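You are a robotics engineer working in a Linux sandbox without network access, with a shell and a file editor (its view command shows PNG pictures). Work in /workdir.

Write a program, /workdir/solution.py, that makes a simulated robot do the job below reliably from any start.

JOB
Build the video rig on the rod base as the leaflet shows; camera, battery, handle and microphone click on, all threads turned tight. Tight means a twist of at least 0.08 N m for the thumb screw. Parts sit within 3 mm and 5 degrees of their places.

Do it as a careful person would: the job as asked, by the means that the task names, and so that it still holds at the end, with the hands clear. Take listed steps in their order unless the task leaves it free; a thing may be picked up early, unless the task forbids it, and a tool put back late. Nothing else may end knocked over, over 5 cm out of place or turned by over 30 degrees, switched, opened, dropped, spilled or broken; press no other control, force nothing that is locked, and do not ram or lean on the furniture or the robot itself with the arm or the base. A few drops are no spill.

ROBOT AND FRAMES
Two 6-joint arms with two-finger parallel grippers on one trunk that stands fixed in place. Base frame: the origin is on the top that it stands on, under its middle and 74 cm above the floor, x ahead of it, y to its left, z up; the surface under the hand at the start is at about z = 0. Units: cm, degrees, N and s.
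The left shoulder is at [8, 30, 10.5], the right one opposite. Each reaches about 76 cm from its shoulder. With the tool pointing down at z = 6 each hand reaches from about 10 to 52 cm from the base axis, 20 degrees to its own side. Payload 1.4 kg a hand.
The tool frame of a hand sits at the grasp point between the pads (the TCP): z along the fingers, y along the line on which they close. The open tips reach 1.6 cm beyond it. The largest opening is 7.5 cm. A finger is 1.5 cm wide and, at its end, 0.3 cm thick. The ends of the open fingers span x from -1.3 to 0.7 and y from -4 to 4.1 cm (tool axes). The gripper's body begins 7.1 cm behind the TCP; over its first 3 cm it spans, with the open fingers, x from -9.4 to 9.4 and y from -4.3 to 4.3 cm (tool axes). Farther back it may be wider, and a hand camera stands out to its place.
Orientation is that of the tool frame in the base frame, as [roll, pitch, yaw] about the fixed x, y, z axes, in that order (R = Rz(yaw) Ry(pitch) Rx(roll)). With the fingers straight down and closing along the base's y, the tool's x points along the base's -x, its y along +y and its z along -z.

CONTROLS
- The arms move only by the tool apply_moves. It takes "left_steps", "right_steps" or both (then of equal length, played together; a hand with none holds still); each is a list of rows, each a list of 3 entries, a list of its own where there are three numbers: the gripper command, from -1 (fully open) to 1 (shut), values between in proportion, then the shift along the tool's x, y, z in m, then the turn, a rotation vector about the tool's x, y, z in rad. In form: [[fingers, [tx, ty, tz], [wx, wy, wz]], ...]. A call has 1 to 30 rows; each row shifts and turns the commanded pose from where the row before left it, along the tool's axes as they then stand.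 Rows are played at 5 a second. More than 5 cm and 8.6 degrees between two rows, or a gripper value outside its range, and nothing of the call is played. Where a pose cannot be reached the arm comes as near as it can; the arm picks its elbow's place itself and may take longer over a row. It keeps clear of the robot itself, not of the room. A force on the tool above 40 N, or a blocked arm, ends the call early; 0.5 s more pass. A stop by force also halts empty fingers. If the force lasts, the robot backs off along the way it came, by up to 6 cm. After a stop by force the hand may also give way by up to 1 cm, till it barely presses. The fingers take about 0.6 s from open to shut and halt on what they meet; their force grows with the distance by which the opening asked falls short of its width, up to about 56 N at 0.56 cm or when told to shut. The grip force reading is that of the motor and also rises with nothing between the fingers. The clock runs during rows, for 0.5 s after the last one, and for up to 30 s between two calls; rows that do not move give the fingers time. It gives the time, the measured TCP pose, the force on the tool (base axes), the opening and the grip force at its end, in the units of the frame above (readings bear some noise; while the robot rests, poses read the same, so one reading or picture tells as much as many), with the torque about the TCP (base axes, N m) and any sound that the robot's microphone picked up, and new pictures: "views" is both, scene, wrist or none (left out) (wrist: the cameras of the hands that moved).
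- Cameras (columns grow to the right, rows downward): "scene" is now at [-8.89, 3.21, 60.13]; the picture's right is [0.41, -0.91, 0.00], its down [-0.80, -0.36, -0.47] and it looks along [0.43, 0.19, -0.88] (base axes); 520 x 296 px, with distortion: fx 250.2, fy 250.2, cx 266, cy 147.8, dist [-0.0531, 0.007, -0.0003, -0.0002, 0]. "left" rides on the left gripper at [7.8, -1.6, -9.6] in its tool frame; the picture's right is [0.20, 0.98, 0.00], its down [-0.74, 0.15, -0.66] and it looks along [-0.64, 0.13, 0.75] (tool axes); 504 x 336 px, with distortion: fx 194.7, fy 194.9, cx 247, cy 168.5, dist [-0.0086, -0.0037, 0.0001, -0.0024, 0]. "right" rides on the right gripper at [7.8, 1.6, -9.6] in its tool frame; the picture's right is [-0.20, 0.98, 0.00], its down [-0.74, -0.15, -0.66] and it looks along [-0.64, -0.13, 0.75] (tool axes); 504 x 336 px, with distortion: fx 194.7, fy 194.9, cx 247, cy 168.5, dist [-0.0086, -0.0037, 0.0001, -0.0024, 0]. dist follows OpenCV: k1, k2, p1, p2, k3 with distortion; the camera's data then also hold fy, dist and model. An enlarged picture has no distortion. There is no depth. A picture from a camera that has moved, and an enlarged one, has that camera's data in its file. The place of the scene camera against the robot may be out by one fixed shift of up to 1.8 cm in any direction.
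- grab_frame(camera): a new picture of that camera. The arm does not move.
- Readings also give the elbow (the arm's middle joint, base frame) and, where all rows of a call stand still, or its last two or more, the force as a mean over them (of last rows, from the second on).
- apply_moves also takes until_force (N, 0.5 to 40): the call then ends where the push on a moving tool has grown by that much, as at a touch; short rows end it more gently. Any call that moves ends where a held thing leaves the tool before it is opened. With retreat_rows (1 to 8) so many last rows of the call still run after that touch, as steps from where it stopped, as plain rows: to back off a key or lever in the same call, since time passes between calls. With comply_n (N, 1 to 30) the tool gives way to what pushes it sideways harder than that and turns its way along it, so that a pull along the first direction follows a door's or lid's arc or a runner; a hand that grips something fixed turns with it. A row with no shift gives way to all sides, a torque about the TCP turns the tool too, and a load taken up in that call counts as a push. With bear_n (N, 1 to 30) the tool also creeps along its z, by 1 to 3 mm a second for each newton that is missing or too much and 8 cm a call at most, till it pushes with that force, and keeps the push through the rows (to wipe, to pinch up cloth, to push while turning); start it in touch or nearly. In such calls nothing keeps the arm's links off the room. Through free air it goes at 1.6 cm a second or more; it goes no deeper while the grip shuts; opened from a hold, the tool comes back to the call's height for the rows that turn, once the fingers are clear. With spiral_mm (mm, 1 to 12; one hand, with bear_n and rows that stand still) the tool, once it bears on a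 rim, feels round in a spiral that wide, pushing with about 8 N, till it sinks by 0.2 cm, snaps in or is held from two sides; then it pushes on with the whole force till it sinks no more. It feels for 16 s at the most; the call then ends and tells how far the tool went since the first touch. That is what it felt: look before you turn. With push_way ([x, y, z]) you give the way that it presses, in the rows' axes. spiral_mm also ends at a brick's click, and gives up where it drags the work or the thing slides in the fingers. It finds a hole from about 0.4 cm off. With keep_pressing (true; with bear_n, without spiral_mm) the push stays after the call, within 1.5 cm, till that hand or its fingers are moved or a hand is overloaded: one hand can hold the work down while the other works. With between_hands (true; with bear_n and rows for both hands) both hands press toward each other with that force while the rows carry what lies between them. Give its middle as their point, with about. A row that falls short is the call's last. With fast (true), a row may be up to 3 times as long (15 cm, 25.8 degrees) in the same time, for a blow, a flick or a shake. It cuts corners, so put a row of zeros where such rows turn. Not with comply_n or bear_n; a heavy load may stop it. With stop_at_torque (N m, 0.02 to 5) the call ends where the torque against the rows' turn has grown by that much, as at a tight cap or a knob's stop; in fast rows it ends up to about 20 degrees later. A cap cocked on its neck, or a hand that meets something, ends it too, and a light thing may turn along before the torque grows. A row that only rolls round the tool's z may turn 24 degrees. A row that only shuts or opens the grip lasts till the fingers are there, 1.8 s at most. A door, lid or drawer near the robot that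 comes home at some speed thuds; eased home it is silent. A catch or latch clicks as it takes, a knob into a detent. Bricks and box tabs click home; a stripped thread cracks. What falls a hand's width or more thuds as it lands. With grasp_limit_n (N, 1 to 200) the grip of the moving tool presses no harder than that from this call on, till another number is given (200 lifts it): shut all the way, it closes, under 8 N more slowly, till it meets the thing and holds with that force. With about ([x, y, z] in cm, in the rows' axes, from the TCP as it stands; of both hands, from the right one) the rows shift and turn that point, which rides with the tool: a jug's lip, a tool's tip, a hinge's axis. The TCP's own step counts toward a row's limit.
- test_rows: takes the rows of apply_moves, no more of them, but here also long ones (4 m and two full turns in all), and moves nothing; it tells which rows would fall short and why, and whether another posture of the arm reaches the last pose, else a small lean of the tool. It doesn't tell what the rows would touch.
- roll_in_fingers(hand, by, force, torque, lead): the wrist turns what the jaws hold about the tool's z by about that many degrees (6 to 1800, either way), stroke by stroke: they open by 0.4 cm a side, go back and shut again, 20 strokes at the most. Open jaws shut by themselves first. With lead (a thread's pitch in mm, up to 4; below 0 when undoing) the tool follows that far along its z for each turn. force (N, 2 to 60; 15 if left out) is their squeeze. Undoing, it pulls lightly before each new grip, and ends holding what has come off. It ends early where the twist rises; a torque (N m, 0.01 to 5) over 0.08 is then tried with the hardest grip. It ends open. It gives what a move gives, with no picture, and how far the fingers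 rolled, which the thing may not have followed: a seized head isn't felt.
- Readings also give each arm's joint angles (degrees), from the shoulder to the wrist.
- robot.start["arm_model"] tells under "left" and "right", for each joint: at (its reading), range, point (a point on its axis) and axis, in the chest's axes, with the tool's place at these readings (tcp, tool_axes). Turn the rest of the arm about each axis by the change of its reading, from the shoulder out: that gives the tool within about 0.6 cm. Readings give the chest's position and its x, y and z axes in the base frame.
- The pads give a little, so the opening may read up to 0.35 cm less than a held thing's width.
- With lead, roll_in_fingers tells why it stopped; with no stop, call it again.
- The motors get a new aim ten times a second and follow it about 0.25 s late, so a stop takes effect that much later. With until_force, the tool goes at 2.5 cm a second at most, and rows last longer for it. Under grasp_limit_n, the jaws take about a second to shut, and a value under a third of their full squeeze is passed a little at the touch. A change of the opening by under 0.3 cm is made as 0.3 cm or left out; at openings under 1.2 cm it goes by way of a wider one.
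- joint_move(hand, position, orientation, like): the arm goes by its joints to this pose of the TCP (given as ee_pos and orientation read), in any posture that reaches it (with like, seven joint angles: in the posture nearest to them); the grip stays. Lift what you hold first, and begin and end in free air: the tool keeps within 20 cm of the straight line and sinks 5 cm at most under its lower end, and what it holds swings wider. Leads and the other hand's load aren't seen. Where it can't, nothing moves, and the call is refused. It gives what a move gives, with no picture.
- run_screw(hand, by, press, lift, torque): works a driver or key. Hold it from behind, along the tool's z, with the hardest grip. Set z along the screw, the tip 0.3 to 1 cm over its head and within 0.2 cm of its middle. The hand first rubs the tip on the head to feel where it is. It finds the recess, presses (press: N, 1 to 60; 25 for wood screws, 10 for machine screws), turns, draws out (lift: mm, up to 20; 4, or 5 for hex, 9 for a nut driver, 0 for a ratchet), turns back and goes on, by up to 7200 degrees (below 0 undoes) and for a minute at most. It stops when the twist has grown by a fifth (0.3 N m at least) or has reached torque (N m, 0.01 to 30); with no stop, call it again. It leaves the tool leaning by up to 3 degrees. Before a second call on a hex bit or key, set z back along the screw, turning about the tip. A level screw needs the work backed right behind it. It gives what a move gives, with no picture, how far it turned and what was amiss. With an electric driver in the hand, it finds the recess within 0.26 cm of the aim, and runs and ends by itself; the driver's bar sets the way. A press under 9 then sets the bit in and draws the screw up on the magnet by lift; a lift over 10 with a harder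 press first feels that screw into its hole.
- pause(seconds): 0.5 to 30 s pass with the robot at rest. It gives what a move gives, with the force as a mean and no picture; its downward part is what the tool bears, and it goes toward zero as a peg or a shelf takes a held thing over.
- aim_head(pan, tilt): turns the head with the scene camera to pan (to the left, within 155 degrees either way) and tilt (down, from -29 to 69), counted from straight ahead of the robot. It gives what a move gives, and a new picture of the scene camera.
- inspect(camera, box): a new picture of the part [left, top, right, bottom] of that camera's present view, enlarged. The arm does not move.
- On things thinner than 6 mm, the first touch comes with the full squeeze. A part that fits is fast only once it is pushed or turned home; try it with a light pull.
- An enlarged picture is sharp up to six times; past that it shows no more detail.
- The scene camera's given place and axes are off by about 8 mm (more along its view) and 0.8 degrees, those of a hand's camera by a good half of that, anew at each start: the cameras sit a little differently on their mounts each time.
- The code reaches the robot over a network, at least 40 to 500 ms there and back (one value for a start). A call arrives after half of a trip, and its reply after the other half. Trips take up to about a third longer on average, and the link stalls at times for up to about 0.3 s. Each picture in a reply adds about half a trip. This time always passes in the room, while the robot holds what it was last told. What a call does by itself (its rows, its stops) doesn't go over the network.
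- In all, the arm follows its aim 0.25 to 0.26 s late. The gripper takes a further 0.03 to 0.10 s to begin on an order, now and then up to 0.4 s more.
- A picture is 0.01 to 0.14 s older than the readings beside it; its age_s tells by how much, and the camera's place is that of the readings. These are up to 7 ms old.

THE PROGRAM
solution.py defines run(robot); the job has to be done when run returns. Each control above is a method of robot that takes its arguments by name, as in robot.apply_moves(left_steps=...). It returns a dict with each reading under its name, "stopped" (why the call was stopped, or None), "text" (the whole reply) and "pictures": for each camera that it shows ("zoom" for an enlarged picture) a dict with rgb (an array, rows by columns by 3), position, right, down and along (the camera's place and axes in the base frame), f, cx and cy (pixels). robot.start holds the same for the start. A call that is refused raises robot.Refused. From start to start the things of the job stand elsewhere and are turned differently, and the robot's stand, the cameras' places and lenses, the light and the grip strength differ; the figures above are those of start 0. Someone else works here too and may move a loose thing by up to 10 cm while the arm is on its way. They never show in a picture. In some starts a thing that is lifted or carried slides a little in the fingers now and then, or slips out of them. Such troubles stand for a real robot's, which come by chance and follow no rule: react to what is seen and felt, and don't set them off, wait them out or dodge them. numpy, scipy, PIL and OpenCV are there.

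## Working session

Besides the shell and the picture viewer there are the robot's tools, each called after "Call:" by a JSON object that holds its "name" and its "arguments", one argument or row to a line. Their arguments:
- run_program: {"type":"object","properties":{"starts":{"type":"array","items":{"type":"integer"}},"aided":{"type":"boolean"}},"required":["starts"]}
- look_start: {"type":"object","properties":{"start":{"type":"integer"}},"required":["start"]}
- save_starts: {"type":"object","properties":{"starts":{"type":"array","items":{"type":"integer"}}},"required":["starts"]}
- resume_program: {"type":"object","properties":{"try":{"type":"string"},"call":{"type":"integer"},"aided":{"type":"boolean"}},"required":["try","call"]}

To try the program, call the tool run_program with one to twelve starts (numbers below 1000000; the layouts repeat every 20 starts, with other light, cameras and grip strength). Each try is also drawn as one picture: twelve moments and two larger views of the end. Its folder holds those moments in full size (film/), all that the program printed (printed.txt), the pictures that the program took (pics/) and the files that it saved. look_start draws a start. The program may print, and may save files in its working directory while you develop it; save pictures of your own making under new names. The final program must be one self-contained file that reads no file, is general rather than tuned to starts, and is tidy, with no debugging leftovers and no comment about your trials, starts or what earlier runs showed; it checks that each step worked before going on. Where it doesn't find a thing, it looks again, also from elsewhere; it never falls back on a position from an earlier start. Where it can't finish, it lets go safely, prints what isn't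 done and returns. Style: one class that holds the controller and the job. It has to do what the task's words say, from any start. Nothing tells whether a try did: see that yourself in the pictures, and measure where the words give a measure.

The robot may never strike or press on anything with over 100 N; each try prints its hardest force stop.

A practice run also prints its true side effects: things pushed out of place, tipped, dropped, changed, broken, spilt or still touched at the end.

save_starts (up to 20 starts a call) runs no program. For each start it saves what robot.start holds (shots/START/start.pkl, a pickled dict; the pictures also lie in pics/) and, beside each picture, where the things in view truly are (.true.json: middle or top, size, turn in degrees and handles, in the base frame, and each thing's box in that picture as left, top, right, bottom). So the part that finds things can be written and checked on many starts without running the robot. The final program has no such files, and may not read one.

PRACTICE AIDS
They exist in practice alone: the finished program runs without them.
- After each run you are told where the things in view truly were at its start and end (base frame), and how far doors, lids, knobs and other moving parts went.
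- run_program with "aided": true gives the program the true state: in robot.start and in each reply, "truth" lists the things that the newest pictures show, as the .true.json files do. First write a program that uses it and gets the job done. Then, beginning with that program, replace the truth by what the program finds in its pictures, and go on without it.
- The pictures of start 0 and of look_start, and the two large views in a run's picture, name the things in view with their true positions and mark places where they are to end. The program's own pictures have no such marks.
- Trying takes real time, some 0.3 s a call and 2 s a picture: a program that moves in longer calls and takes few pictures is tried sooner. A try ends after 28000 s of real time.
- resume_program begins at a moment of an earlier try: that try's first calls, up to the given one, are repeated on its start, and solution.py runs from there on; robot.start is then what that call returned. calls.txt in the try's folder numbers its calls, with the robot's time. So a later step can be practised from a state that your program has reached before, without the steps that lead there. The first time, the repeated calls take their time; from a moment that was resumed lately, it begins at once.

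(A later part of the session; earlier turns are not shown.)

```bash
cd /workdir; cat > dev/mont.py <<'E'
import sys
from PIL import Image, ImageDraw
def mont(files,out,cols=2,scale=1.0,label=True):
    ims=[Image.open(f).convert('RGB') for f in files]
    w=int(max(i.width for i in ims)*scale);h=int(max(i.height for i in ims)*scale)
    rows=(len(ims)+cols-1)//cols
    M=Image.new('RGB',(w*cols,h*rows))
    for k,(i,f) in enumerate(zip(ims,files)):
        i=i.resize((int(i.width*scale),int(i.height*scale)),Image.LANCZOS)
        if label: ImageDraw.Draw(i).text((2,2),'/'.join(f.split('/')[-3:]).replace('pics/','').replace('.png',''),fill=(255,0,255))
        M.paste(i,((k%cols)*w,(k//cols)*h))
    M.save(out)
if __name__=='__main__':
    mont(sys.argv[4:],sys.argv[1],int(sys.argv[2]),float(sys.argv[3]))
E
ls runs/006_start0/pics; python3 dev/mont.py /tmp/m.png 3 1 runs/006_start0/pics/00[1-9]*.png runs/006_start0/pics/01*.png
```

```text
000_left.json
000_left.png
000_right.json
000_right.png
000_scene.json
000_scene.png
003_scene.json
003_scene.png
004_zoom.json
004_zoom.png
005_zoom.json
005_zoom.png
006_zoom.json
006_zoom.png
007_zoom.json
007_zoom.png
008_zoom.json
008_zoom.png
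009_zoom.json
009_zoom.png
010_zoom.json
010_zoom.png
011_zoom.json
011_zoom.png
```

View /tmp/m.png

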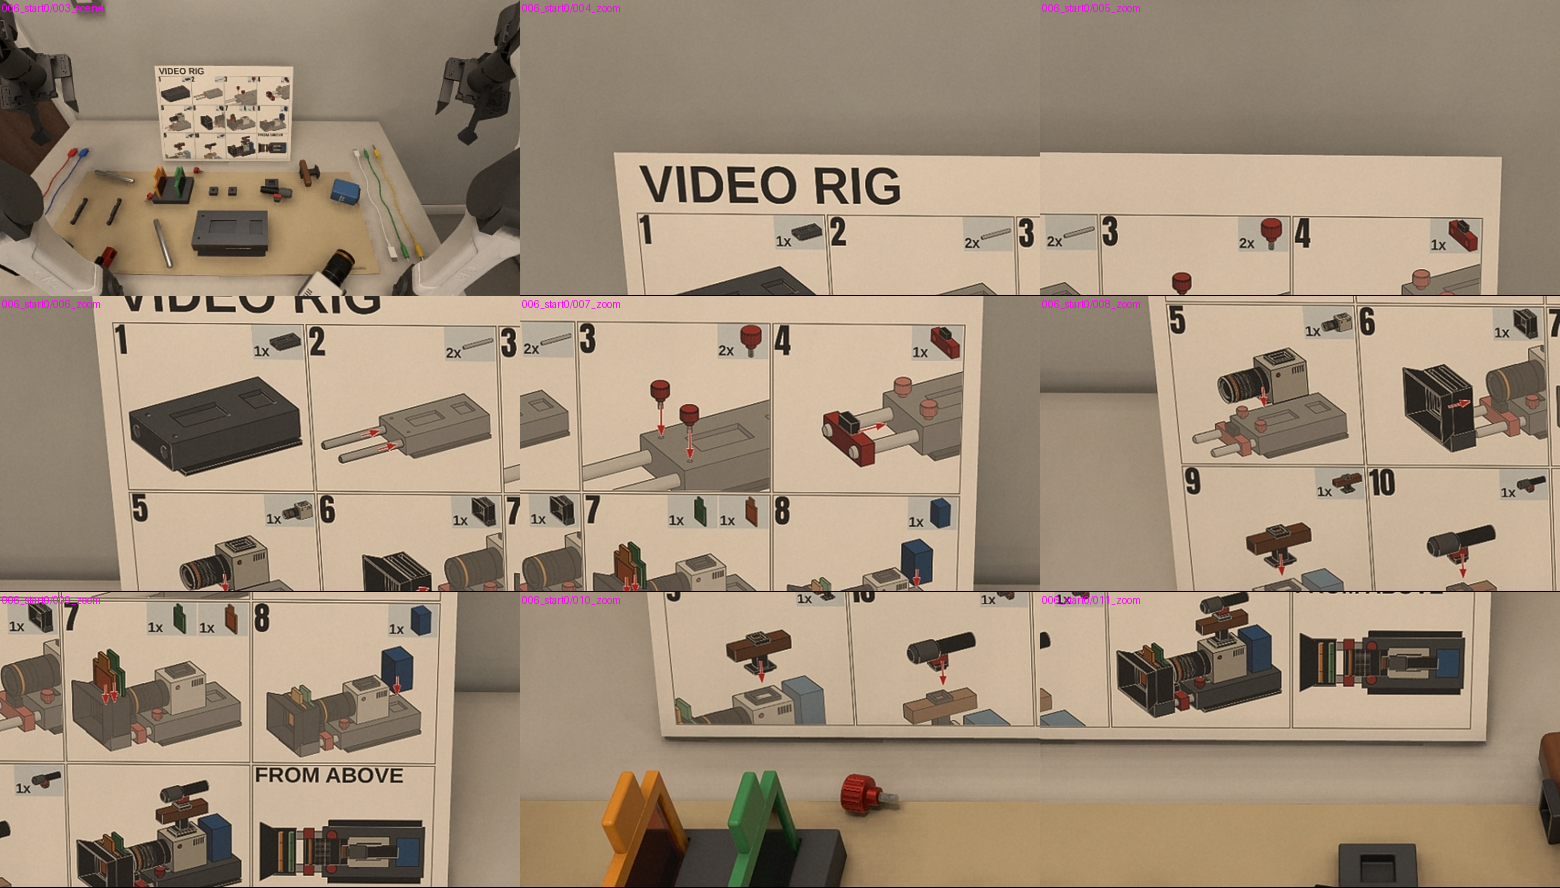

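```bash
cd /workdir; cat > dev/lay.py <<'E'
import json,glob,collections
T=collections.defaultdict(list)
for s in range(20):
    seen={}
    for f in glob.glob(f'shots/{s}/pics/*.true.json'):
        for t in json.load(open(f))['things']:
            seen[(t['name'],tuple(t['centre']))]=t
    for (n,c),t in seen.items(): T[n].append((s,t))
for n,l in T.items():
    if 'lead' in n or 'plug' in n: continue
    print(n,l[0][1].get('size'))
    print('  '+'; '.join(f"{s}:{t['centre']} y{t.get('yaw'):.0f} t{t.get('tilt')}".replace(', ',',') for s,t in l))
print(list(T))
E
python3 dev/lay.py; python3 dev/mont.py /tmp/m.png 3 1 shots/{0,1,2,3,4,5,6,7,8,9,10,11}/pics/000_scene.png
```

```text
rig rod [14.0, 1.5, 1.5]
  0:[22.4,24.1,1.5] y30 t0; 0:[43.2,45.0,1.5] y75 t0; 1:[28.8,34.5,1.5] y21 t0; 1:[48.0,36.4,1.5] y-78 t0; 2:[22.6,32.5,1.5] y-17 t0; 2:[44.7,42.6,1.5] y-47 t0; 3:[21.8,20.7,1.5] y101 t0; 3:[47.3,27.5,1.5] y5 t0; 4:[30.8,23.0,1.5] y-28 t0; 4:[45.2,46.9,1.5] y-52 t0; 5:[22.6,33.3,1.5] y-141 t0; 5:[46.4,55.6,1.5] y-164 t0; 6:[23.3,22.7,1.5] y120 t0; 6:[47.6,29.7,1.5] y-21 t0; 7:[23.1,26.0,1.5] y24 t0; 7:[46.3,15.4,1.5] y-62 t0; 8:[22.1,21.1,1.5] y149 t0; 8:[44.3,24.1,1.5] y85 t0; 9:[26.7,8.8,1.5] y-118 t0; 9:[47.9,28.4,1.5] y-163 t0; 10:[33.6,20.0,2.3] y-90 t0; 10:[46.3,22.7,1.5] y-174 t0; 11:[33.6,30.0,2.3] y-90 t0; 11:[42.5,24.5,1.5] y-84 t0; 12:[21.5,34.7,1.5] y-161 t0; 12:[41.1,36.9,1.5] y96 t0; 13:[33.6,40.0,2.3] y-90 t0; 13:[44.3,46.9,1.5] y180 t0; 14:[23.5,-7.9,1.5] y1 t0; 14:[44.3,11.5,1.5] y-105 t0; 15:[25.8,12.2,1.5] y157 t0; 15:[43.8,34.3,1.5] y-14 t0; 16:[27.3,27.1,1.5] y-146 t0; 16:[42.6,34.9,1.6] y38 t21; 17:[28.6,24.8,1.6] y-35 t64; 17:[44.7,26.9,1.5] y-72 t0; 18:[27.2,28.0,1.5] y-135 t0; 18:[40.3,11.9,1.5] y50 t0; 19:[28.4,41.3,1.5] y-90 t0; 19:[46.4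,44.6,1.5] y-29 t0
matte box hood [6.4, 10.8, 10.6]
  0:[17.1,50.2,6.1] y13 t0; 1:[29.3,51.0,6.1] y143 t0; 2:[24.3,51.6,6.1] y-47 t0; 3:[23.4,38.4,6.1] y-102 t0; 4:[29.8,38.0,6.1] y159 t0; 5:[22.9,54.4,6.1] y61 t0; 6:[22.0,37.2,6.1] y-47 t0; 7:[22.1,12.5,6.1] y101 t0; 8:[22.4,35.3,6.1] y68 t0; 9:[22.9,32.6,6.1] y61 t0; 10:[22.9,17.8,6.1] y82 t0; 11:[23.5,11.6,6.1] y54 t0; 12:[24.6,20.9,6.1] y-10 t0; 13:[22.0,43.1,6.1] y-104 t0; 14:[33.7,18.8,6.1] y94 t0; 15:[31.7,44.0,6.1] y-72 t0; 16:[24.0,53.5,6.1] y-133 t0; 17:[25.5,38.4,6.1] y-90 t0; 18:[21.0,13.5,6.1] y-166 t0; 19:[19.5,41.9,6.1] y-36 t0
orange filter slide [0.6, 7.0, 9.4]
  0:[38.0,27.8,5.8] y-90 t0; 1:[43.0,27.8,5.8] y-90 t0; 2:[43.0,27.8,5.8] y-90 t0; 3:[43.0,12.8,5.8] y-90 t0; 4:[43.0,22.8,5.8] y-90 t0; 5:[43.0,32.8,5.8] y-90 t0; 6:[43.0,12.8,5.8] y-90 t0; 7:[43.0,2.8,5.8] y-90 t0; 8:[43.0,12.8,5.8] y-90 t0; 9:[43.0,12.8,5.8] y-90 t0; 10:[43.0,2.8,5.8] y-90 t0; 11:[43.0,12.8,5.8] y-90 t0; 12:[43.0,22.8,5.8] y-90 t0; 13:[43.0,22.8,5.8] y-90 t0; 14:[43.0,-7.2,5.8] y-90 t0; 15:[43.0,17.8,5.8] y-90 t0; 16:[43.0,27.8,5.8] y-90 t0; 17:[43.0,17.8,5.8] y-90 t0; 18:[43.0,2.8,5.8] y-90 t0; 19:[43.0,22.8,5.8] y-90 t0
green filter slide [0.6, 7.0, 9.4]
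  0:[38.0,22.2,5.8] y-90 t0; 1:[43.0,22.2,5.8] y-90 t0; 2:[43.0,22.2,5.8] y-90 t0; 3:[43.0,7.2,5.8] y-90 t0; 4:[43.0,17.2,5.8] y-90 t0; 5:[43.0,27.2,5.8] y-90 t0; 6:[43.0,7.2,5.8] y-90 t0; 7:[43.0,-2.8,5.8] y-90 t0; 8:[43.0,7.2,5.8] y-90 t0; 9:[43.0,7.2,5.8] y-90 t0; 10:[43.0,-2.8,5.8] y-90 t0; 11:[43.0,7.2,5.8] y-90 t0; 12:[43.0,17.2,5.8] y-90 t0; 13:[43.0,17.2,5.8] y-90 t0; 14:[43.0,-12.8,5.8] y-90 t0; 15:[43.0,12.2,5.8] y-90 t0; 16:[43.0,22.2,5.8] y-90 t0; 17:[43.0,12.2,5.8] y-90 t0; 18:[43.0,-2.8,5.8] y-90 t0; 19:[43.0,17.2,5.8] y-90 t0
thumb screw [1.9, 1.9, 2.8]
  0:[35.2,31.6,1.8] y60 t90; 0:[45.5,19.2,1.7] y169 t90; 1:[50.2,-0.8,1.8] y-68 t92; 1:[50.4,21.0,1.8] y-175 t90; 2:[50.7,4.2,1.8] y-70 t90; 2:[36.9,25.9,1.8] y-1 t90; 3:[46.4,19.4,1.8] y-55 t90; 3:[51.1,-5.5,1.3] y-3 t105; 4:[41.5,-3.2,1.8] y-156 t90; 4:[45.6,27.6,1.8] y-127 t90; 5:[48.0,20.9,1.8] y-170 t90; 5:[39.3,8.7,1.8] y-90 t90; 6:[40.0,3.0,1.8] y-103 t90; 6:[48.2,-22.5,1.8] y-135 t90; 7:[55.5,-1.6,0.9] y-178 t90; 7:[50.1,-14.5,1.8] y-100 t92; 8:[38.7,-20.9,1.8] y-167 t90; 8:[37.7,2.1,1.8] y-153 t90; 9:[49.8,-4.6,1.8] y161 t90; 9:[37.8,18.3,1.8] y-76 t90; 10:[49.4,0.9,1.8] y-162 t90; 10:[49.7,-14.5,1.8] y-163 t90; 11:[39.2,-6.0,1.8] y-168 t90; 11:[40.9,-3.3,1.8] y-163 t90; 12:[39.5,-8.4,1.8] y-128 t90; 12:[42.3,-1.0,1.8] y-88 t90; 13:[44.0,0.8,1.7] y-87 t90; 13:[36.0,23.3,1.8] y151 t90; 14:[50.1,-20.3,1.8] y150 t90; 15:[42.0,22.2,1.8] y157 t90; 15:[46.2,-4.5,1.8] y-163 t90; 16:[46.3,4.3,1.8] y-163 t90; 16:[50.1,15.5,1.8] y-164 t90; 17:[47.9,-14.3,2.0] y-19 t103; 17:[45.7,7.0,1.8] y120 t90; 18:[40.1,-10.7,1.8] y-62 t90; 18:[49.8,-10.2,1.8] y-109 t90; 19:[49.9,8.5,1.8] y-86 t91; 19:[39.5,12.2,1.8] y-128 t90
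box camera [15.0, 5.6, 7.8]
  0:[12.5,-15.3,3.1] y138 t90; 1:[22.2,-15.5,3.6] y165 t90; 2:[22.3,-21.2,3.6] y-54 t90; 3:[21.6,-31.7,3.6] y103 t90; 4:[22.2,-22.0,3.6] y15 t90; 5:[12.7,-12.1,2.8] y71 t90; 6:[22.3,-32.9,3.6] y-22 t90; 7:[17.9,-43.2,3.1] y144 t90; 8:[22.8,-30.1,3.6] y-177 t90; 9:[20.6,-28.3,3.6] y-116 t90; 10:[20.8,-40.5,3.6] y42 t90; 11:[26.4,-42.9,3.6] y6 t90; 12:[17.6,-25.1,3.3] y76 t81; 13:[22.9,-20.6,3.6] y175 t90; 14:[17.4,-52.9,3.3] y-9 t91; 15:[24.6,-31.6,3.6] y-128 t90; 16:[26.9,-22.2,3.6] y-120 t90; 17:[21.7,-28.7,3.6] y-146 t90; 18:[22.5,-45.3,3.6] y-58 t90; 19:[22.0,-21.7,3.6] y114 t90
block battery [4.0, 5.2, 7.6]
  0:[36.7,-24.6,2.8] y-144 t90; 1:[47.5,-20.7,2.8] y-71 t90; 2:[52.1,-15.6,2.6] y0 t91; 3:[43.8,-32.0,2.8] y-136 t90; 4:[46.1,-29.0,2.8] y169 t90; 5:[43.5,-16.0,2.8] y179 t90; 6:[46.1,-32.4,2.8] y167 t90; 7:[44.8,-53.2,2.8] y-91 t90; 8:[52.2,-26.8,2.6] y0 t99; 9:[52.3,-27.4,2.6] y0 t99; 10:[44.2,-41.5,2.8] y-178 t90; 11:[45.8,-33.2,2.8] y-124 t90; 12:[52.1,-18.5,2.6] y0 t84; 13:[45.1,-24.7,2.8] y-167 t90; 14:[45.1,-49.9,2.8] y-160 t90; 15:[46.4,-32.9,2.8] y-168 t90; 16:[37.4,-26.3,2.8] y-100 t90; 17:[47.6,-33.5,2.8] y-107 t90; 18:[38.7,-49.0,2.8] y176 t90; 19:[37.0,-29.0,4.6] y-90 t0
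top handle [9.6, 2.6, 6.0]
  0:[44.6,-15.3,2.1] y-174 t91; 1:[37.0,-13.0,3.8] y-90 t0; 2:[43.4,-19.0,2.1] y-39 t91; 3:[45.5,-40.9,2.1] y-160 t91; 4:[46.7,-13.8,2.1] y172 t91; 5:[37.0,-8.0,3.8] y-90 t0; 6:[37.2,-26.9,2.1] y-119 t91; 7:[41.0,-41.9,2.1] y38 t91; 8:[37.0,-28.0,3.8] y-90 t0; 9:[38.1,-31.4,2.1] y-170 t91; 10:[42.7,-51.4,2.1] y-138 t91; 11:[37.2,-37.3,2.1] y-90 t91; 12:[36.4,-21.2,2.1] y136 t91; 13:[36.3,-33.9,1.9] y-12 t99; 14:[42.1,-56.7,2.1] y-179 t91; 15:[40.1,-23.8,2.1] y-13 t91; 16:[44.7,-18.0,2.1] y96 t91; 17:[51.1,-22.9,2.0] y-90 t90; 18:[45.1,-41.3,2.1] y-169 t91; 19:[46.6,-29.0,2.1] y66 t91
rig microphone [9.2, 2.7, 4.4]
  0:[36.7,-4.6,2.0] y79 t82; 1:[41.7,2.2,2.0] y0 t82; 2:[49.0,-6.0,2.2] y6 t101; 3:[41.9,-18.4,2.2] y28 t77; 4:[48.2,4.2,2.0] y-97 t82; 5:[40.0,15.9,2.0] y-108 t82; 6:[43.4,-15.0,2.0] y14 t82; 7:[45.3,-32.1,2.3] y-23 t102; 8:[43.9,-10.4,2.1] y1 t85; 9:[46.0,-19.1,3.3] y-90 t0; 10:[50.7,-33.0,1.7] y-87 t59; 11:[51.6,0.0,1.7] y-77 t59; 12:[48.0,-5.6,2.3] y-105 t76; 13:[45.5,-12.6,2.3] y-29 t101; 14:[43.6,-32.7,2.0] y-1 t82; 15:[50.0,-10.3,2.0] y90 t82; 16:[43.0,-5.7,2.3] y-77 t102; 17:[48.6,-2.4,2.0] y85 t82; 18:[49.3,-31.7,2.0] y2 t82; 19:[41.0,-11.7,2.0] y-129 t82
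lens support [1.8, 8.6, 4.0]
  1:[24.9,24.2,2.8] y157 t0; 2:[22.4,22.6,2.8] y-24 t0; 3:[31.9,8.6,2.8] y10 t0; 4:[32.6,50.3,2.8] y-83 t0; 5:[24.4,23.4,2.8] y89 t0; 6:[23.4,9.5,2.8] y28 t0; 7:[28.1,4.6,2.8] y-113 t0; 8:[29.7,9.9,2.8] y105 t0; 9:[35.4,29.0,2.8] y-128 t0; 10:[24.0,27.9,2.8] y-103 t0; 11:[26.6,33.1,2.8] y-145 t0; 12:[20.9,48.3,2.8] y108 t0; 13:[28.5,21.7,2.8] y-125 t0; 14:[22.8,11.5,2.8] y38 t0; 15:[27.5,30.4,2.8] y-85 t0; 17:[29.2,18.1,2.8] y154 t0; 18:[29.4,1.0,2.8] y140 t0; 19:[25.1,21.3,2.8] y79 t0
video rig work board [84.0, 31.0, 3.0]
  1:[35.5,13.5,1.5] y-90 t0; 2:[35.5,13.5,1.5] y-90 t0; 5:[35.5,18.5,1.5] y-90 t0; 14:[35.5,-21.5,1.5] y-90 t0; 16:[35.5,13.5,1.5] y-90 t0
rod base [18.0, 11.6, 4.0]
  7:[30.0,-18.0,2.8] y-90 t0; 10:[30.0,-18.0,2.8] y-90 t0; 14:[30.0,-28.0,2.8] y-90 t0; 18:[30.0,-18.0,2.8] y-90 t0
['rig rod', 'matte box hood', 'orange filter slide', 'green filter slide', 'thumb screw', 'box camera', 'block battery', 'top handle', 'rig microphone', 'white lead', 'green lead', 'yellow lead', 'white plug', 'green plug', 'lens support', 'video rig work board', 'blue lead', 'red lead', 'blue plug', 'rod base', 'red plug']
```

View /tmp/m.png

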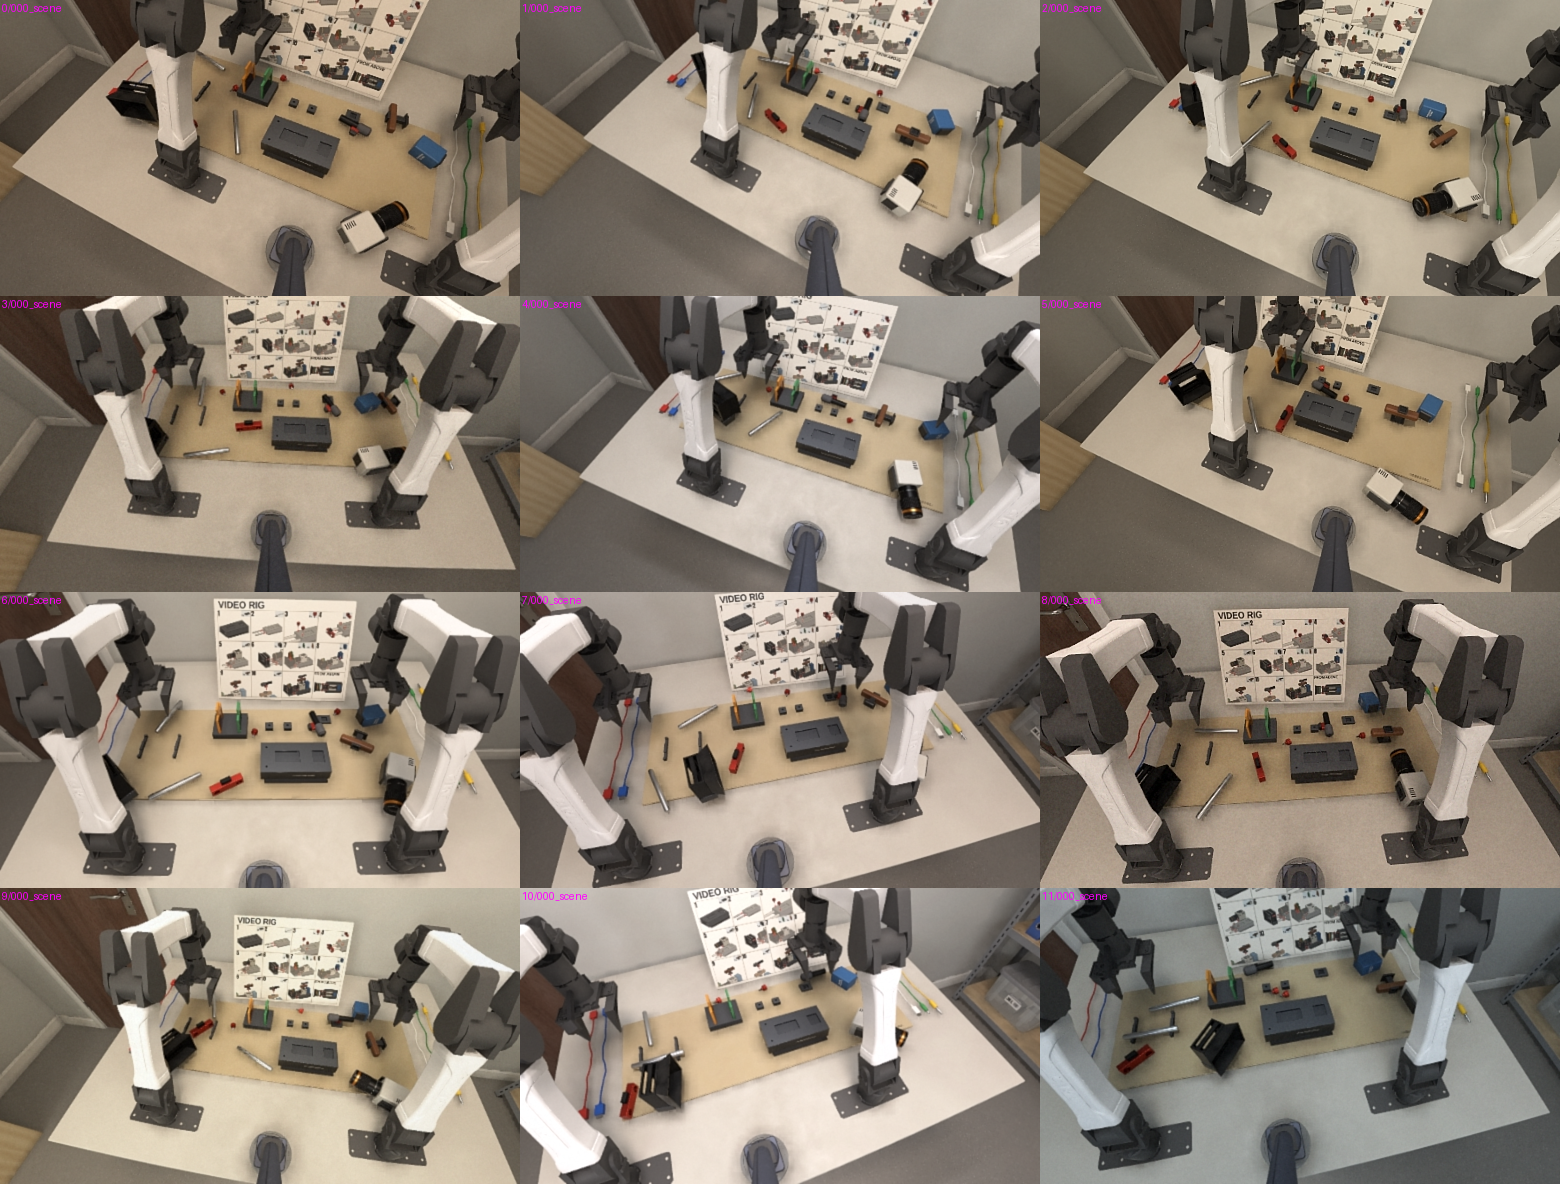

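```bash
cd /workdir; cat > solution.py <<'E'
import numpy as np, json, os, time
from PIL import Image
def proj(c,p):
    d=np.array(p)-c['position']; z=d@c['along']
    x,y=d@c['right']/z,d@c['down']/z
    r2=x*x+y*y; k=1+c['dist'][0]*r2+c['dist'][1]*r2*r2
    return c['cx']+c['f']*x*k, c['cy']+c['f']*y*k
def run(robot):
    print(os.getcwd(), os.path.exists('/workdir/dev/kin.py'), os.cpu_count())
    r=robot.joint_move(hand='left',position=[10,70,30],orientation=[180,35,-95])
    r=robot.joint_move(hand='right',position=[10,-70,30],orientation=[180,35,95])
    r=robot.aim_head(pan=0,tilt=55)
    c=r['pictures']['scene']
    T=r['truth']; log=[]
    json.dump(T,open('truth.json','w'))
    for t in T:
        if any(k in t['name'] for k in ('lead','plug','board','green')): continue
        u,v=proj(c,t['centre'])
        u=np.clip(u,44,475);v=np.clip(v,26,269)
        r=robot.inspect(camera='scene',box=[int(u-43),int(v-25),int(u+43),int(v+25)])
        log.append(t)
    json.dump(log,open('log.json','w'))
E
```

```text
(no output)
```

Call:
{"name": "run_program", "arguments": {
  "starts": [1,7,9,19],
  "aided": true
}}

```text
start 1: the program ran to its end; ended at 7 s after 14 calls; force stops 0; side effects: none; picture: runs/007_start1/film.png
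truly, at the start (base frame, cm): rig rod middle [28.8, 34.5, 1.5], turned 21.0 degrees; rig rod middle [48.0, 36.4, 1.5], turned -78.0 degrees; lens support middle [24.9, 24.2, 2.8], turned 157.0 degrees; matte box hood middle [29.3, 51.0, 6.1], turned 143.0 degrees; orange filter slide middle [43.0, 27.8, 5.8], turned -90.0 degrees; green filter slide middle [43.0, 22.2, 5.8], turned -90.0 degrees; thumb screw middle [50.2, -0.8, 1.8], turned -68.0 degrees; thumb screw middle [50.4, 21.0, 1.8], turned -175.0 degrees; box camera middle [22.2, -15.5, 3.6], turned 165.0 degrees; block battery middle [47.5, -20.7, 2.8], turned -71.0 degrees; top handle middle [37.0, -13.0, 3.8], turned -90.0 degrees; rig microphone middle [41.7, 2.2, 2.0], turned 0.0 degrees; white lead middle [42.0, -33.0, 0.3]; green lead middle [42.0, -36.5, 0.3]; yellow lead middle [42.0, -40.0, 0.3]; video rig work board middle [35.5, 13.5, 1.5], turned -90.0 degrees
truly, at the end (base frame, cm): rig rod middle [28.8, 34.5, 1.5], turned 21.0 degrees; rig rod middle [48.0, 36.4, 1.5], turned -78.0 degrees; lens support middle [24.9, 24.2, 2.8], turned 157.0 degrees; matte box hood middle [29.3, 51.0, 6.1], turned 143.0 degrees; orange filter slide middle [43.0, 27.8, 5.8], turned -90.0 degrees; green filter slide middle [43.0, 22.2, 5.8], turned -90.0 degrees; thumb screw middle [50.2, -0.8, 1.8], turned -68.0 degrees; thumb screw middle [50.4, 21.0, 1.8], turned -175.0 degrees; box camera middle [22.2, -15.5, 3.6], turned 165.0 degrees; block battery middle [47.5, -20.7, 2.8], turned -71.0 degrees; top handle middle [37.0, -13.0, 3.8], turned -90.0 degrees; rig microphone middle [41.7, 2.2, 2.0], turned 0.0 degrees; red plug middle [25.0, 65.0, 0.6], turned -90.0 degrees; blue plug middle [25.0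, 61.0, 0.6], turned -90.0 degrees; red lead middle [42.0, 65.0, 0.3]; blue lead middle [42.0, 61.0, 0.3]
/workdir/runs/007_start1 True 2

start 7: the program ran to its end; ended at 11 s after 14 calls; force stops 0; side effects: none; picture: runs/007_start7/film.png
truly, at the start (base frame, cm): rig rod middle [23.1, 26.0, 1.5], turned 24.0 degrees; rig rod middle [46.3, 15.4, 1.5], turned -62.0 degrees; lens support middle [28.1, 4.6, 2.8], turned -113.0 degrees; matte box hood middle [22.1, 12.5, 6.1], turned 101.0 degrees; orange filter slide middle [43.0, 2.8, 5.8], turned -90.0 degrees; green filter slide middle [43.0, -2.8, 5.8], turned -90.0 degrees; thumb screw middle [55.5, -1.6, 0.9], turned -178.0 degrees; thumb screw middle [50.1, -14.5, 1.8], turned -100.0 degrees; box camera middle [17.9, -43.2, 3.1], turned 144.0 degrees; block battery middle [44.8, -53.2, 2.8], turned -91.0 degrees; top handle middle [41.0, -41.9, 2.1], turned 38.0 degrees; rig microphone middle [45.3, -32.1, 2.3], turned -23.0 degrees; blue lead middle [42.0, 36.0, 0.3]; red lead middle [42.0, 40.0, 0.3]; rod base middle [30.0, -18.0, 2.8], turned -90.0 degrees; blue plug middle [25.0, 36.0, 0.6], turned -90.0 degrees
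truly, at the end (base frame, cm): rig rod middle [23.1, 26.0, 1.5], turned 24.0 degrees; rig rod middle [46.3, 15.4, 1.5], turned -62.0 degrees; lens support middle [28.1, 4.6, 2.8], turned -113.0 degrees; matte box hood middle [22.1, 12.5, 6.1], turned 101.0 degrees; orange filter slide middle [43.0, 2.8, 5.8], turned -90.0 degrees; green filter slide middle [43.0, -2.8, 5.8], turned -90.0 degrees; thumb screw middle [55.5, -1.6, 0.9], turned -178.0 degrees; thumb screw middle [50.1, -14.5, 1.8], turned -100.0 degrees; box camera middle [17.9, -43.2, 3.1], turned 144.0 degrees; block battery middle [44.8, -53.2, 2.8], turned -91.0 degrees; top handle middle [41.0, -41.9, 2.1], turned 38.0 degrees; rig microphone middle [45.3, -32.1, 2.3], turned -23.0 degrees; yellow plug middle [23.9, -65.1, 0.7], turned -90.0 degrees; green plug middle [24.7, -61.4, 0.6], turned -90.0 degrees; white plug middle [25.0, -58.0, 0.6], turned -90.0 degrees; yellow lead middle [42.0, -65.0, 0.3]
/workdir/runs/007_start7 True 2

start 9: the program ran to its end; ended at 11 s after 14 calls; force stops 0; side effects: none; picture: runs/007_start9/film.png
truly, at the start (base frame, cm): rig rod middle [26.7, 8.8, 1.5], turned -118.0 degrees; rig rod middle [47.9, 28.4, 1.5], turned -163.0 degrees; lens support middle [35.4, 29.0, 2.8], turned -128.0 degrees; matte box hood middle [22.9, 32.6, 6.1], turned 61.0 degrees; orange filter slide middle [43.0, 12.8, 5.8], turned -90.0 degrees; green filter slide middle [43.0, 7.2, 5.8], turned -90.0 degrees; thumb screw middle [49.8, -4.6, 1.8], turned 161.0 degrees; thumb screw middle [37.8, 18.3, 1.8], turned -76.0 degrees; box camera middle [20.6, -28.3, 3.6], turned -116.0 degrees; block battery middle [52.3, -27.4, 2.6], turned 0.0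 degrees; top handle middle [38.1, -31.4, 2.1], turned -170.0 degrees; rig microphone middle [46.0, -19.1, 3.3], turned -90.0 degrees; blue lead middle [42.0, 46.0, 0.3]; white lead middle [42.0, -48.0, 0.3]; red lead middle [42.0, 50.0, 0.3]; blue plug middle [25.0, 46.0, 0.6], turned -90.0 degrees
truly, at the end (base frame, cm): rig rod middle [26.7, 8.8, 1.5], turned -118.0 degrees; rig rod middle [47.9, 28.4, 1.5], turned -163.0 degrees; lens support middle [35.4, 29.0, 2.8], turned -128.0 degrees; matte box hood middle [22.9, 32.6, 6.1], turned 61.0 degrees; orange filter slide middle [43.0, 12.8, 5.8], turned -90.0 degrees; green filter slide middle [43.0, 7.2, 5.8], turned -90.0 degrees; thumb screw middle [49.8, -4.6, 1.8], turned 161.0 degrees; thumb screw middle [37.8, 18.3, 1.8], turned -76.0 degrees; box camera middle [20.6, -28.3, 3.6], turned -116.0 degrees; block battery middle [52.3, -27.4, 2.6], turned 0.0 degrees; top handle middle [38.1, -31.4, 2.1], turned -170.0 degrees; rig microphone middle [46.0, -19.1, 3.3], turned -90.0 degrees; red plug middle [25.0, 50.0, 0.6], turned -90.0 degrees; yellow plug middle [23.9, -55.1, 0.7], turned -90.0 degrees; blue plug middle [25.0, 46.0, 0.6], turned -90.0 degrees; green plug middle [24.7, -51.4, 0.6], turned -90.0 degrees
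/workdir/runs/007_start9 True 2

start 19: the program ran to its end; ended at 8 s after 14 calls; force stops 0; side effects: none; picture: runs/007_start19/film.png
truly, at the start (base frame, cm): rig rod middle [28.4, 41.3, 1.5], turned -90.0 degrees; rig rod middle [46.4, 44.6, 1.5], turned -29.0 degrees; lens support middle [25.1, 21.3, 2.8], turned 79.0 degrees; matte box hood middle [19.5, 41.9, 6.1], turned -36.0 degrees; orange filter slide middle [43.0, 22.8, 5.8], turned -90.0 degrees; green filter slide middle [43.0, 17.2, 5.8], turned -90.0 degrees; thumb screw middle [49.9, 8.5, 1.8], turned -86.0 degrees; thumb screw middle [39.5, 12.2, 1.8], turned -128.0 degrees; box camera middle [22.0, -21.7, 3.6], turned 114.0 degrees; block battery middle [37.0, -29.0, 4.6], turned -90.0 degrees; top handle middle [46.6, -29.0, 2.1], turned 66.0 degrees; rig microphone middle [41.0, -11.7, 2.0], turned -129.0 degrees; white lead middle [42.0, -38.0, 0.3]; green lead middle [42.0, -41.5, 0.3]; yellow lead middle [42.0, -45.0, 0.3]; white plug middle [25.0, -38.0, 0.6], turned -90.0 degrees
truly, at the end (base frame, cm): rig rod middle [28.4, 41.3, 1.5], turned -90.0 degrees; rig rod middle [46.4, 44.6, 1.5], turned -29.0 degrees; lens support middle [25.1, 21.3, 2.8], turned 79.0 degrees; matte box hood middle [19.5, 41.9, 6.1], turned -36.0 degrees; orange filter slide middle [43.0, 22.8, 5.8], turned -90.0 degrees; green filter slide middle [43.0, 17.2, 5.8], turned -90.0 degrees; thumb screw middle [49.9, 8.5, 1.8], turned -86.0 degrees; thumb screw middle [39.5, 12.2, 1.8], turned -128.0 degrees; box camera middle [22.0, -21.7, 3.6], turned 114.0 degrees; block battery middle [37.0, -29.0, 4.6], turned -90.0 degrees; top handle middle [46.6, -29.0, 2.1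], turned 66.0 degrees; rig microphone middle [41.0, -11.7, 2.0], turned -129.0 degrees; red plug middle [25.0, 60.0, 0.6], turned -90.0 degrees; blue plug middle [25.0, 56.0, 0.6], turned -90.0 degrees; yellow plug middle [23.9, -45.1, 0.7], turned -90.0 degrees; green plug middle [24.7, -41.4, 0.6], turned -90.0 degrees
/workdir/runs/007_start19 True 2
```

```bash
cd /workdir; ls runs
```

```text
002_start1
003_start0
004_start0
005_start0
006_start0
007_start1
007_start19
007_start7
007_start9
```

```bash
cd /workdir; python3 dev/mont.py /tmp/m.png 3 1 runs/007_start1/pics/00[1-9]*.png runs/007_start1/pics/01*.png; python3 dev/mont.py /tmp/m2.png 3 1 runs/007_start7/pics/00[1-9]*.png runs/007_start7/pics/01*.png
```

```text
(no output)
```

View /tmp/m.png

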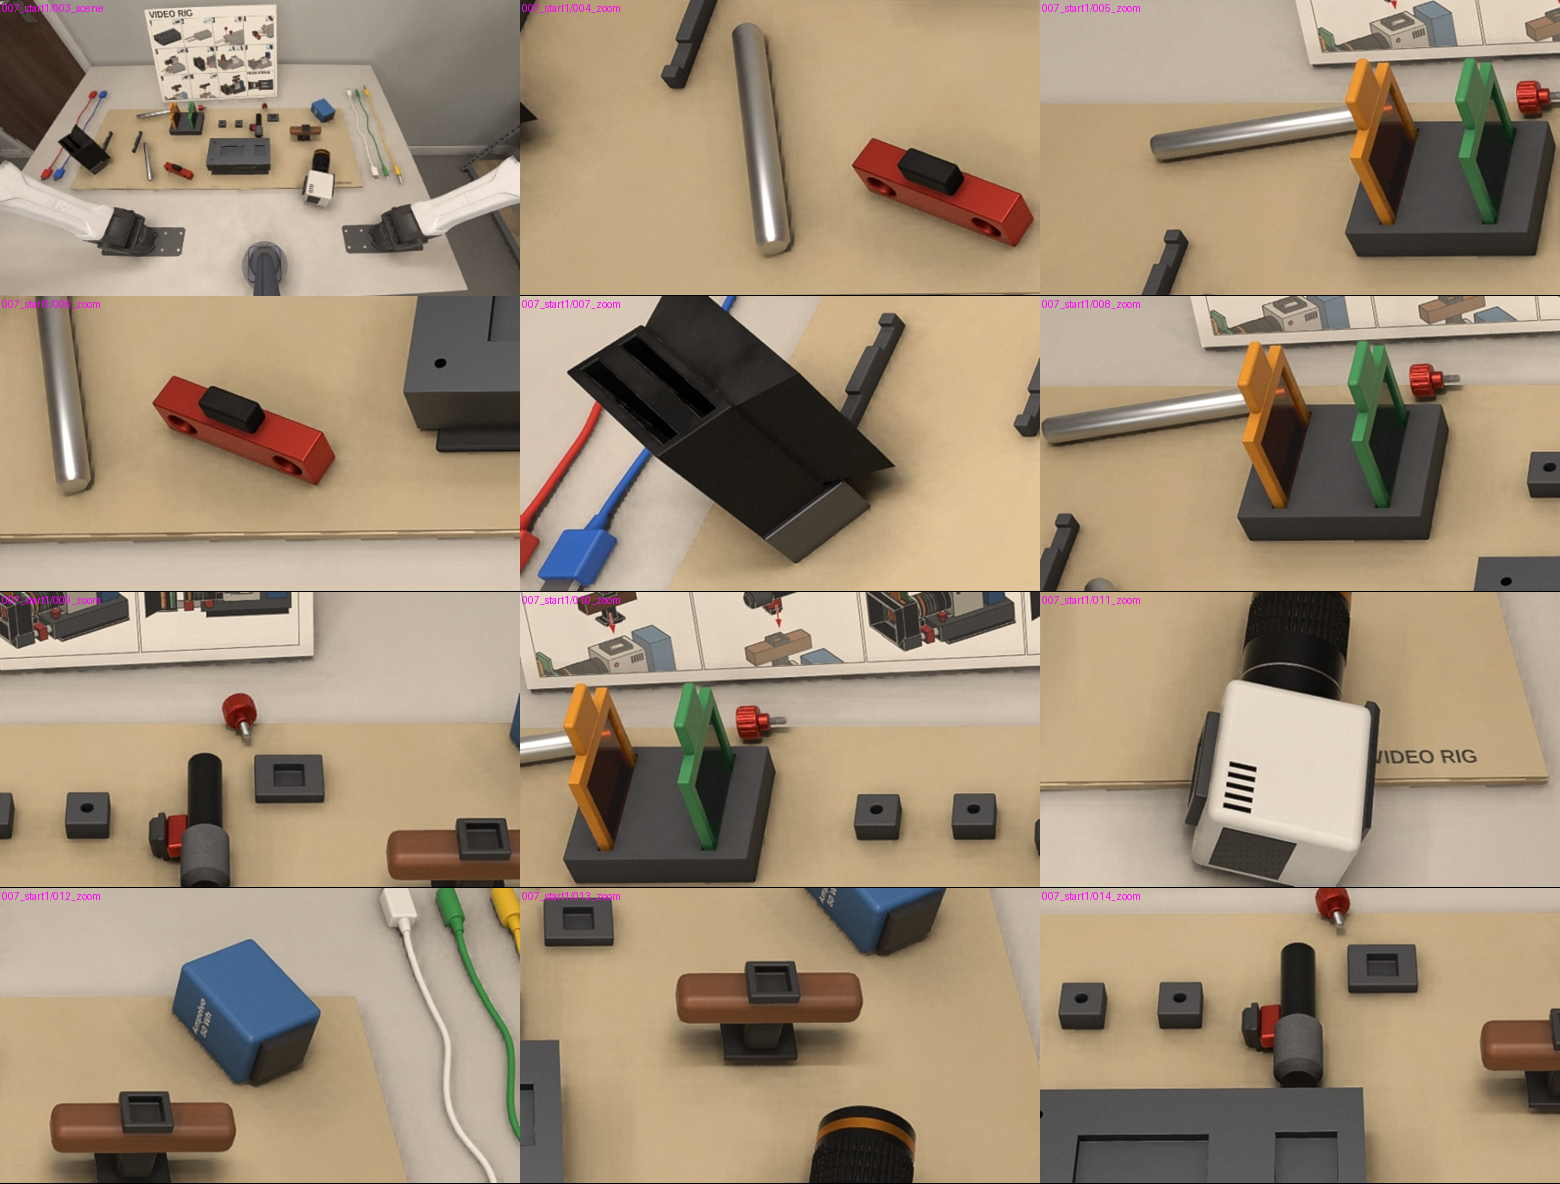

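View /tmp/m2.png

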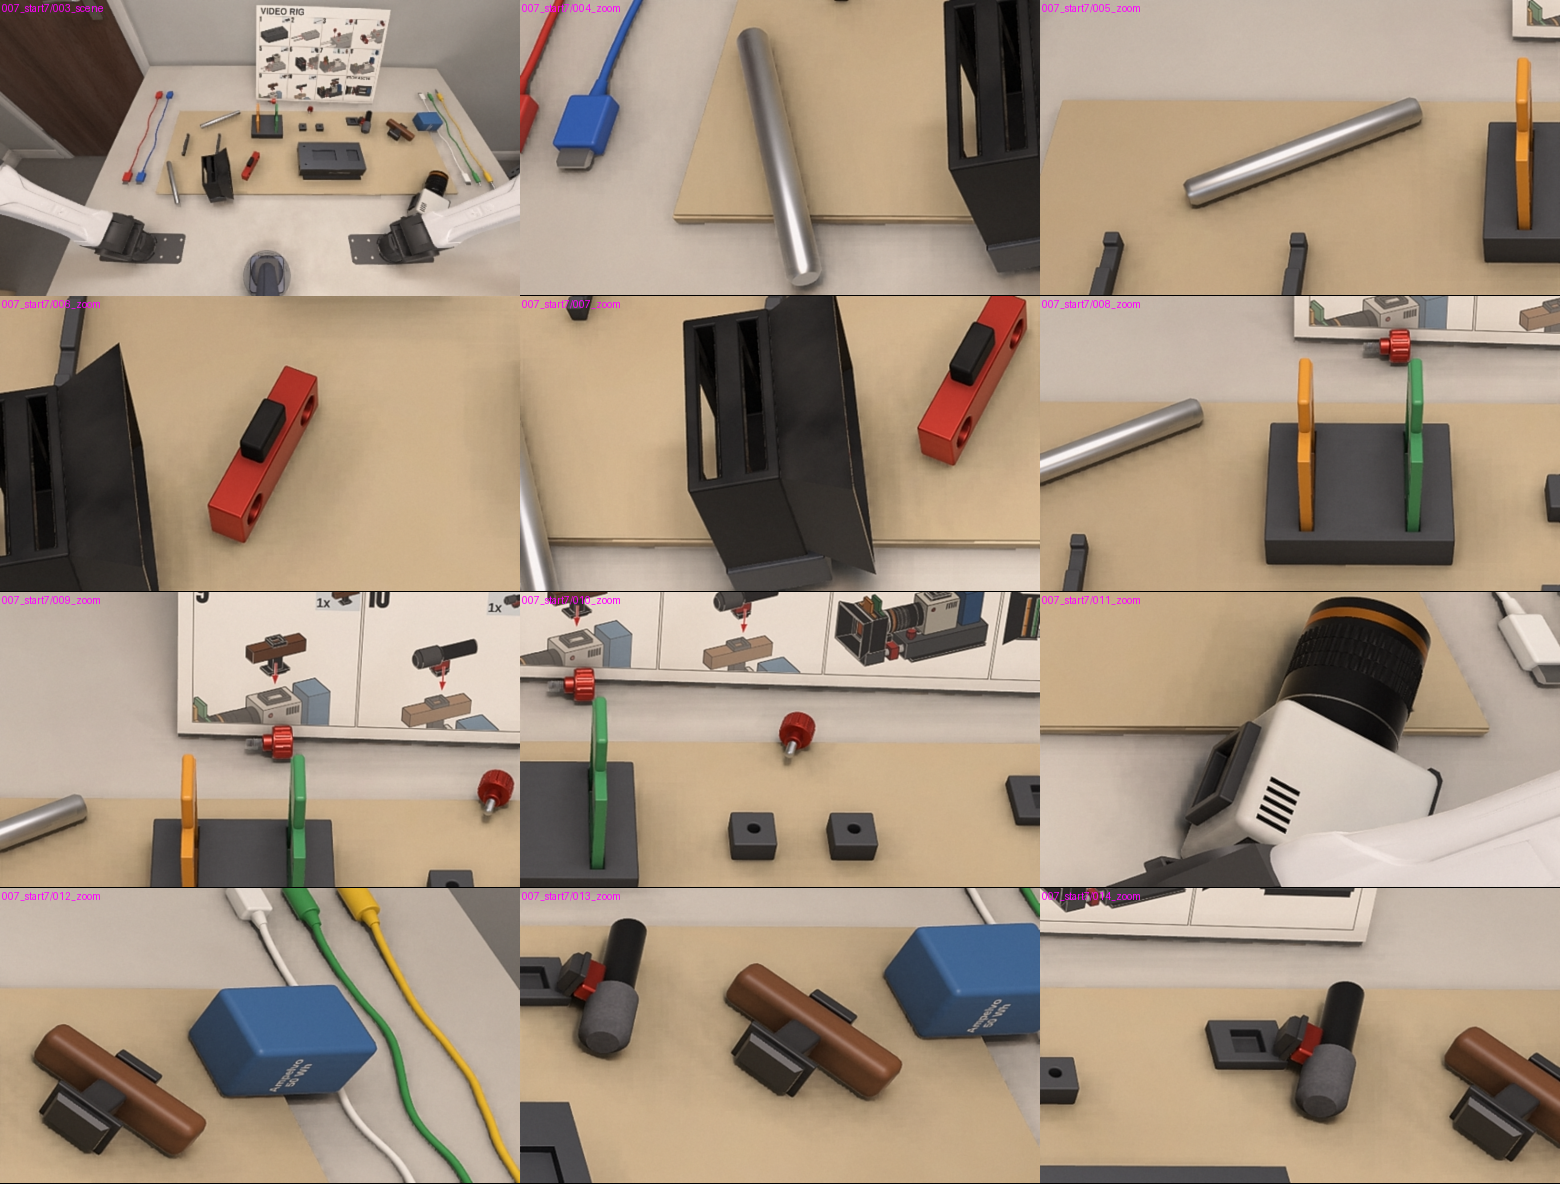

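```bash
cd /workdir; cat > solution.py <<'E'
import numpy as np, json, os, time, sys
sys.path.insert(0,'/workdir/dev')
from PIL import Image
from scipy.spatial.transform import Rotation as Rot
def proj(c,p):
    d=np.array(p)-c['position']; z=d@c['along']
    x,y=d@c['right']/z,d@c['down']/z
    r2=x*x+y*y; k=1+c['dist'][0]*r2+c['dist'][1]*r2*r2
    return c['cx']+c['f']*x*k, c['cy']+c['f']*y*k
def run(robot):
    r=robot.joint_move(hand='right',position=[10,-70,30],orientation=[180,35,95])
    r=robot.joint_move(hand='left',position=[46,14,30],orientation=[180,35,170])
    r=robot.grab_frame(camera='left')
    r=robot.aim_head(pan=0,tilt=45)
    r=robot.grab_frame(camera='right')
    r=robot.inspect(camera='scene',box=[150,60,330,170])
E

```

```text
(no output)
```

Call:
{"name": "run_program", "arguments": {
  "starts": [0]
}}

```text
start 0: the program crashed; ended at 3 s after 2 calls; force stops 0; side effects: none; picture: runs/008_start0/film.png
truly, at the start (base frame, cm): rig rod middle [22.4, 24.1, 1.5], turned 30.0 degrees; rig rod middle [43.2, 45.0, 1.5], turned 75.0 degrees; matte box hood middle [17.1, 50.2, 6.1], turned 13.0 degrees; orange filter slide middle [38.0, 27.8, 5.8], turned -90.0 degrees; green filter slide middle [38.0, 22.2, 5.8], turned -90.0 degrees; thumb screw middle [35.2, 31.6, 1.8], turned 60.0 degrees; thumb screw middle [45.5, 19.2, 1.7], turned 169.0 degrees; box camera middle [12.5, -15.3, 3.1], turned 138.0 degrees; block battery middle [36.7, -24.6, 2.8], turned -144.0 degrees; top handle middle [44.6, -15.3, 2.1], turned -174.0 degrees; rig microphone middle [36.7, -4.6, 2.0], turned 79.0 degrees; white lead middle [37.0, -33.0, 0.3]; green lead middle [37.0, -36.5, 0.3]; yellow lead middle [37.0, -40.0, 0.3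]; white plug middle [54.0, -33.0, 0.6], turned -90.0 degrees; green plug middle [54.3, -36.4, 0.6], turned -90.0 degrees
truly, at the end (base frame, cm): rig rod middle [22.4, 24.1, 1.5], turned 30.0 degrees; rig rod middle [43.2, 45.0, 1.5], turned 75.0 degrees; matte box hood middle [17.1, 50.2, 6.1], turned 13.0 degrees; orange filter slide middle [38.0, 27.8, 5.8], turned -90.0 degrees; green filter slide middle [38.0, 22.2, 5.8], turned -90.0 degrees; thumb screw middle [35.2, 31.6, 1.8], turned 60.0 degrees; thumb screw middle [45.5, 19.2, 1.7], turned 169.0 degrees; box camera middle [12.5, -15.3, 3.1], turned 138.0 degrees; block battery middle [36.7, -24.6, 2.8], turned -144.0 degrees; top handle middle [44.6, -15.3, 2.1], turned -174.0 degrees; rig microphone middle [36.7, -4.6, 2.0], turned 79.0 degrees; video rig work board middle [30.5, 13.5, 1.5], turned -90.0 degrees; video rig leaflet middle [60.4, 11.2, 13.3], turned -90.0 degrees; rod base middle [25.0, 7.0, 2.8], turned -90.0 degrees; blue lead middle [37.0, 61.0, 0.3]; blue plug middle [54.0, 61.0, 0.6], turned -90.0 degrees
Traceback (most recent call last):
  File "solution.py", line 12, in run
    r=robot.joint_move(hand='left',position=[46,14,30],orientation=[180,35,170])
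Refused: it found no way there; nothing moved
```

```bash
cd /workdir; python3 dev/mont.py /tmp/m.png 2 1.5 $(ls runs/008*/pics/*.png | grep -v 000_)
```

```text
Traceback (most recent call last):
  File "/workdir/dev/mont.py", line 14, in <module>
    mont(sys.argv[4:],sys.argv[1],int(sys.argv[2]),float(sys.argv[3]))
    ~~~~^^^^^^^^^^^^^^^^^^^^^^^^^^^^^^^^^^^^^^^^^^^^^^^^^^^^^^^^^^^^^^
  File "/workdir/dev/mont.py", line 5, in mont
    w=int(max(i.width for i in ims)*scale);h=int(max(i.height for i in ims)*scale)
          ~~~^^^^^^^^^^^^^^^^^^^^^^
ValueError: max() iterable argument is empty
```

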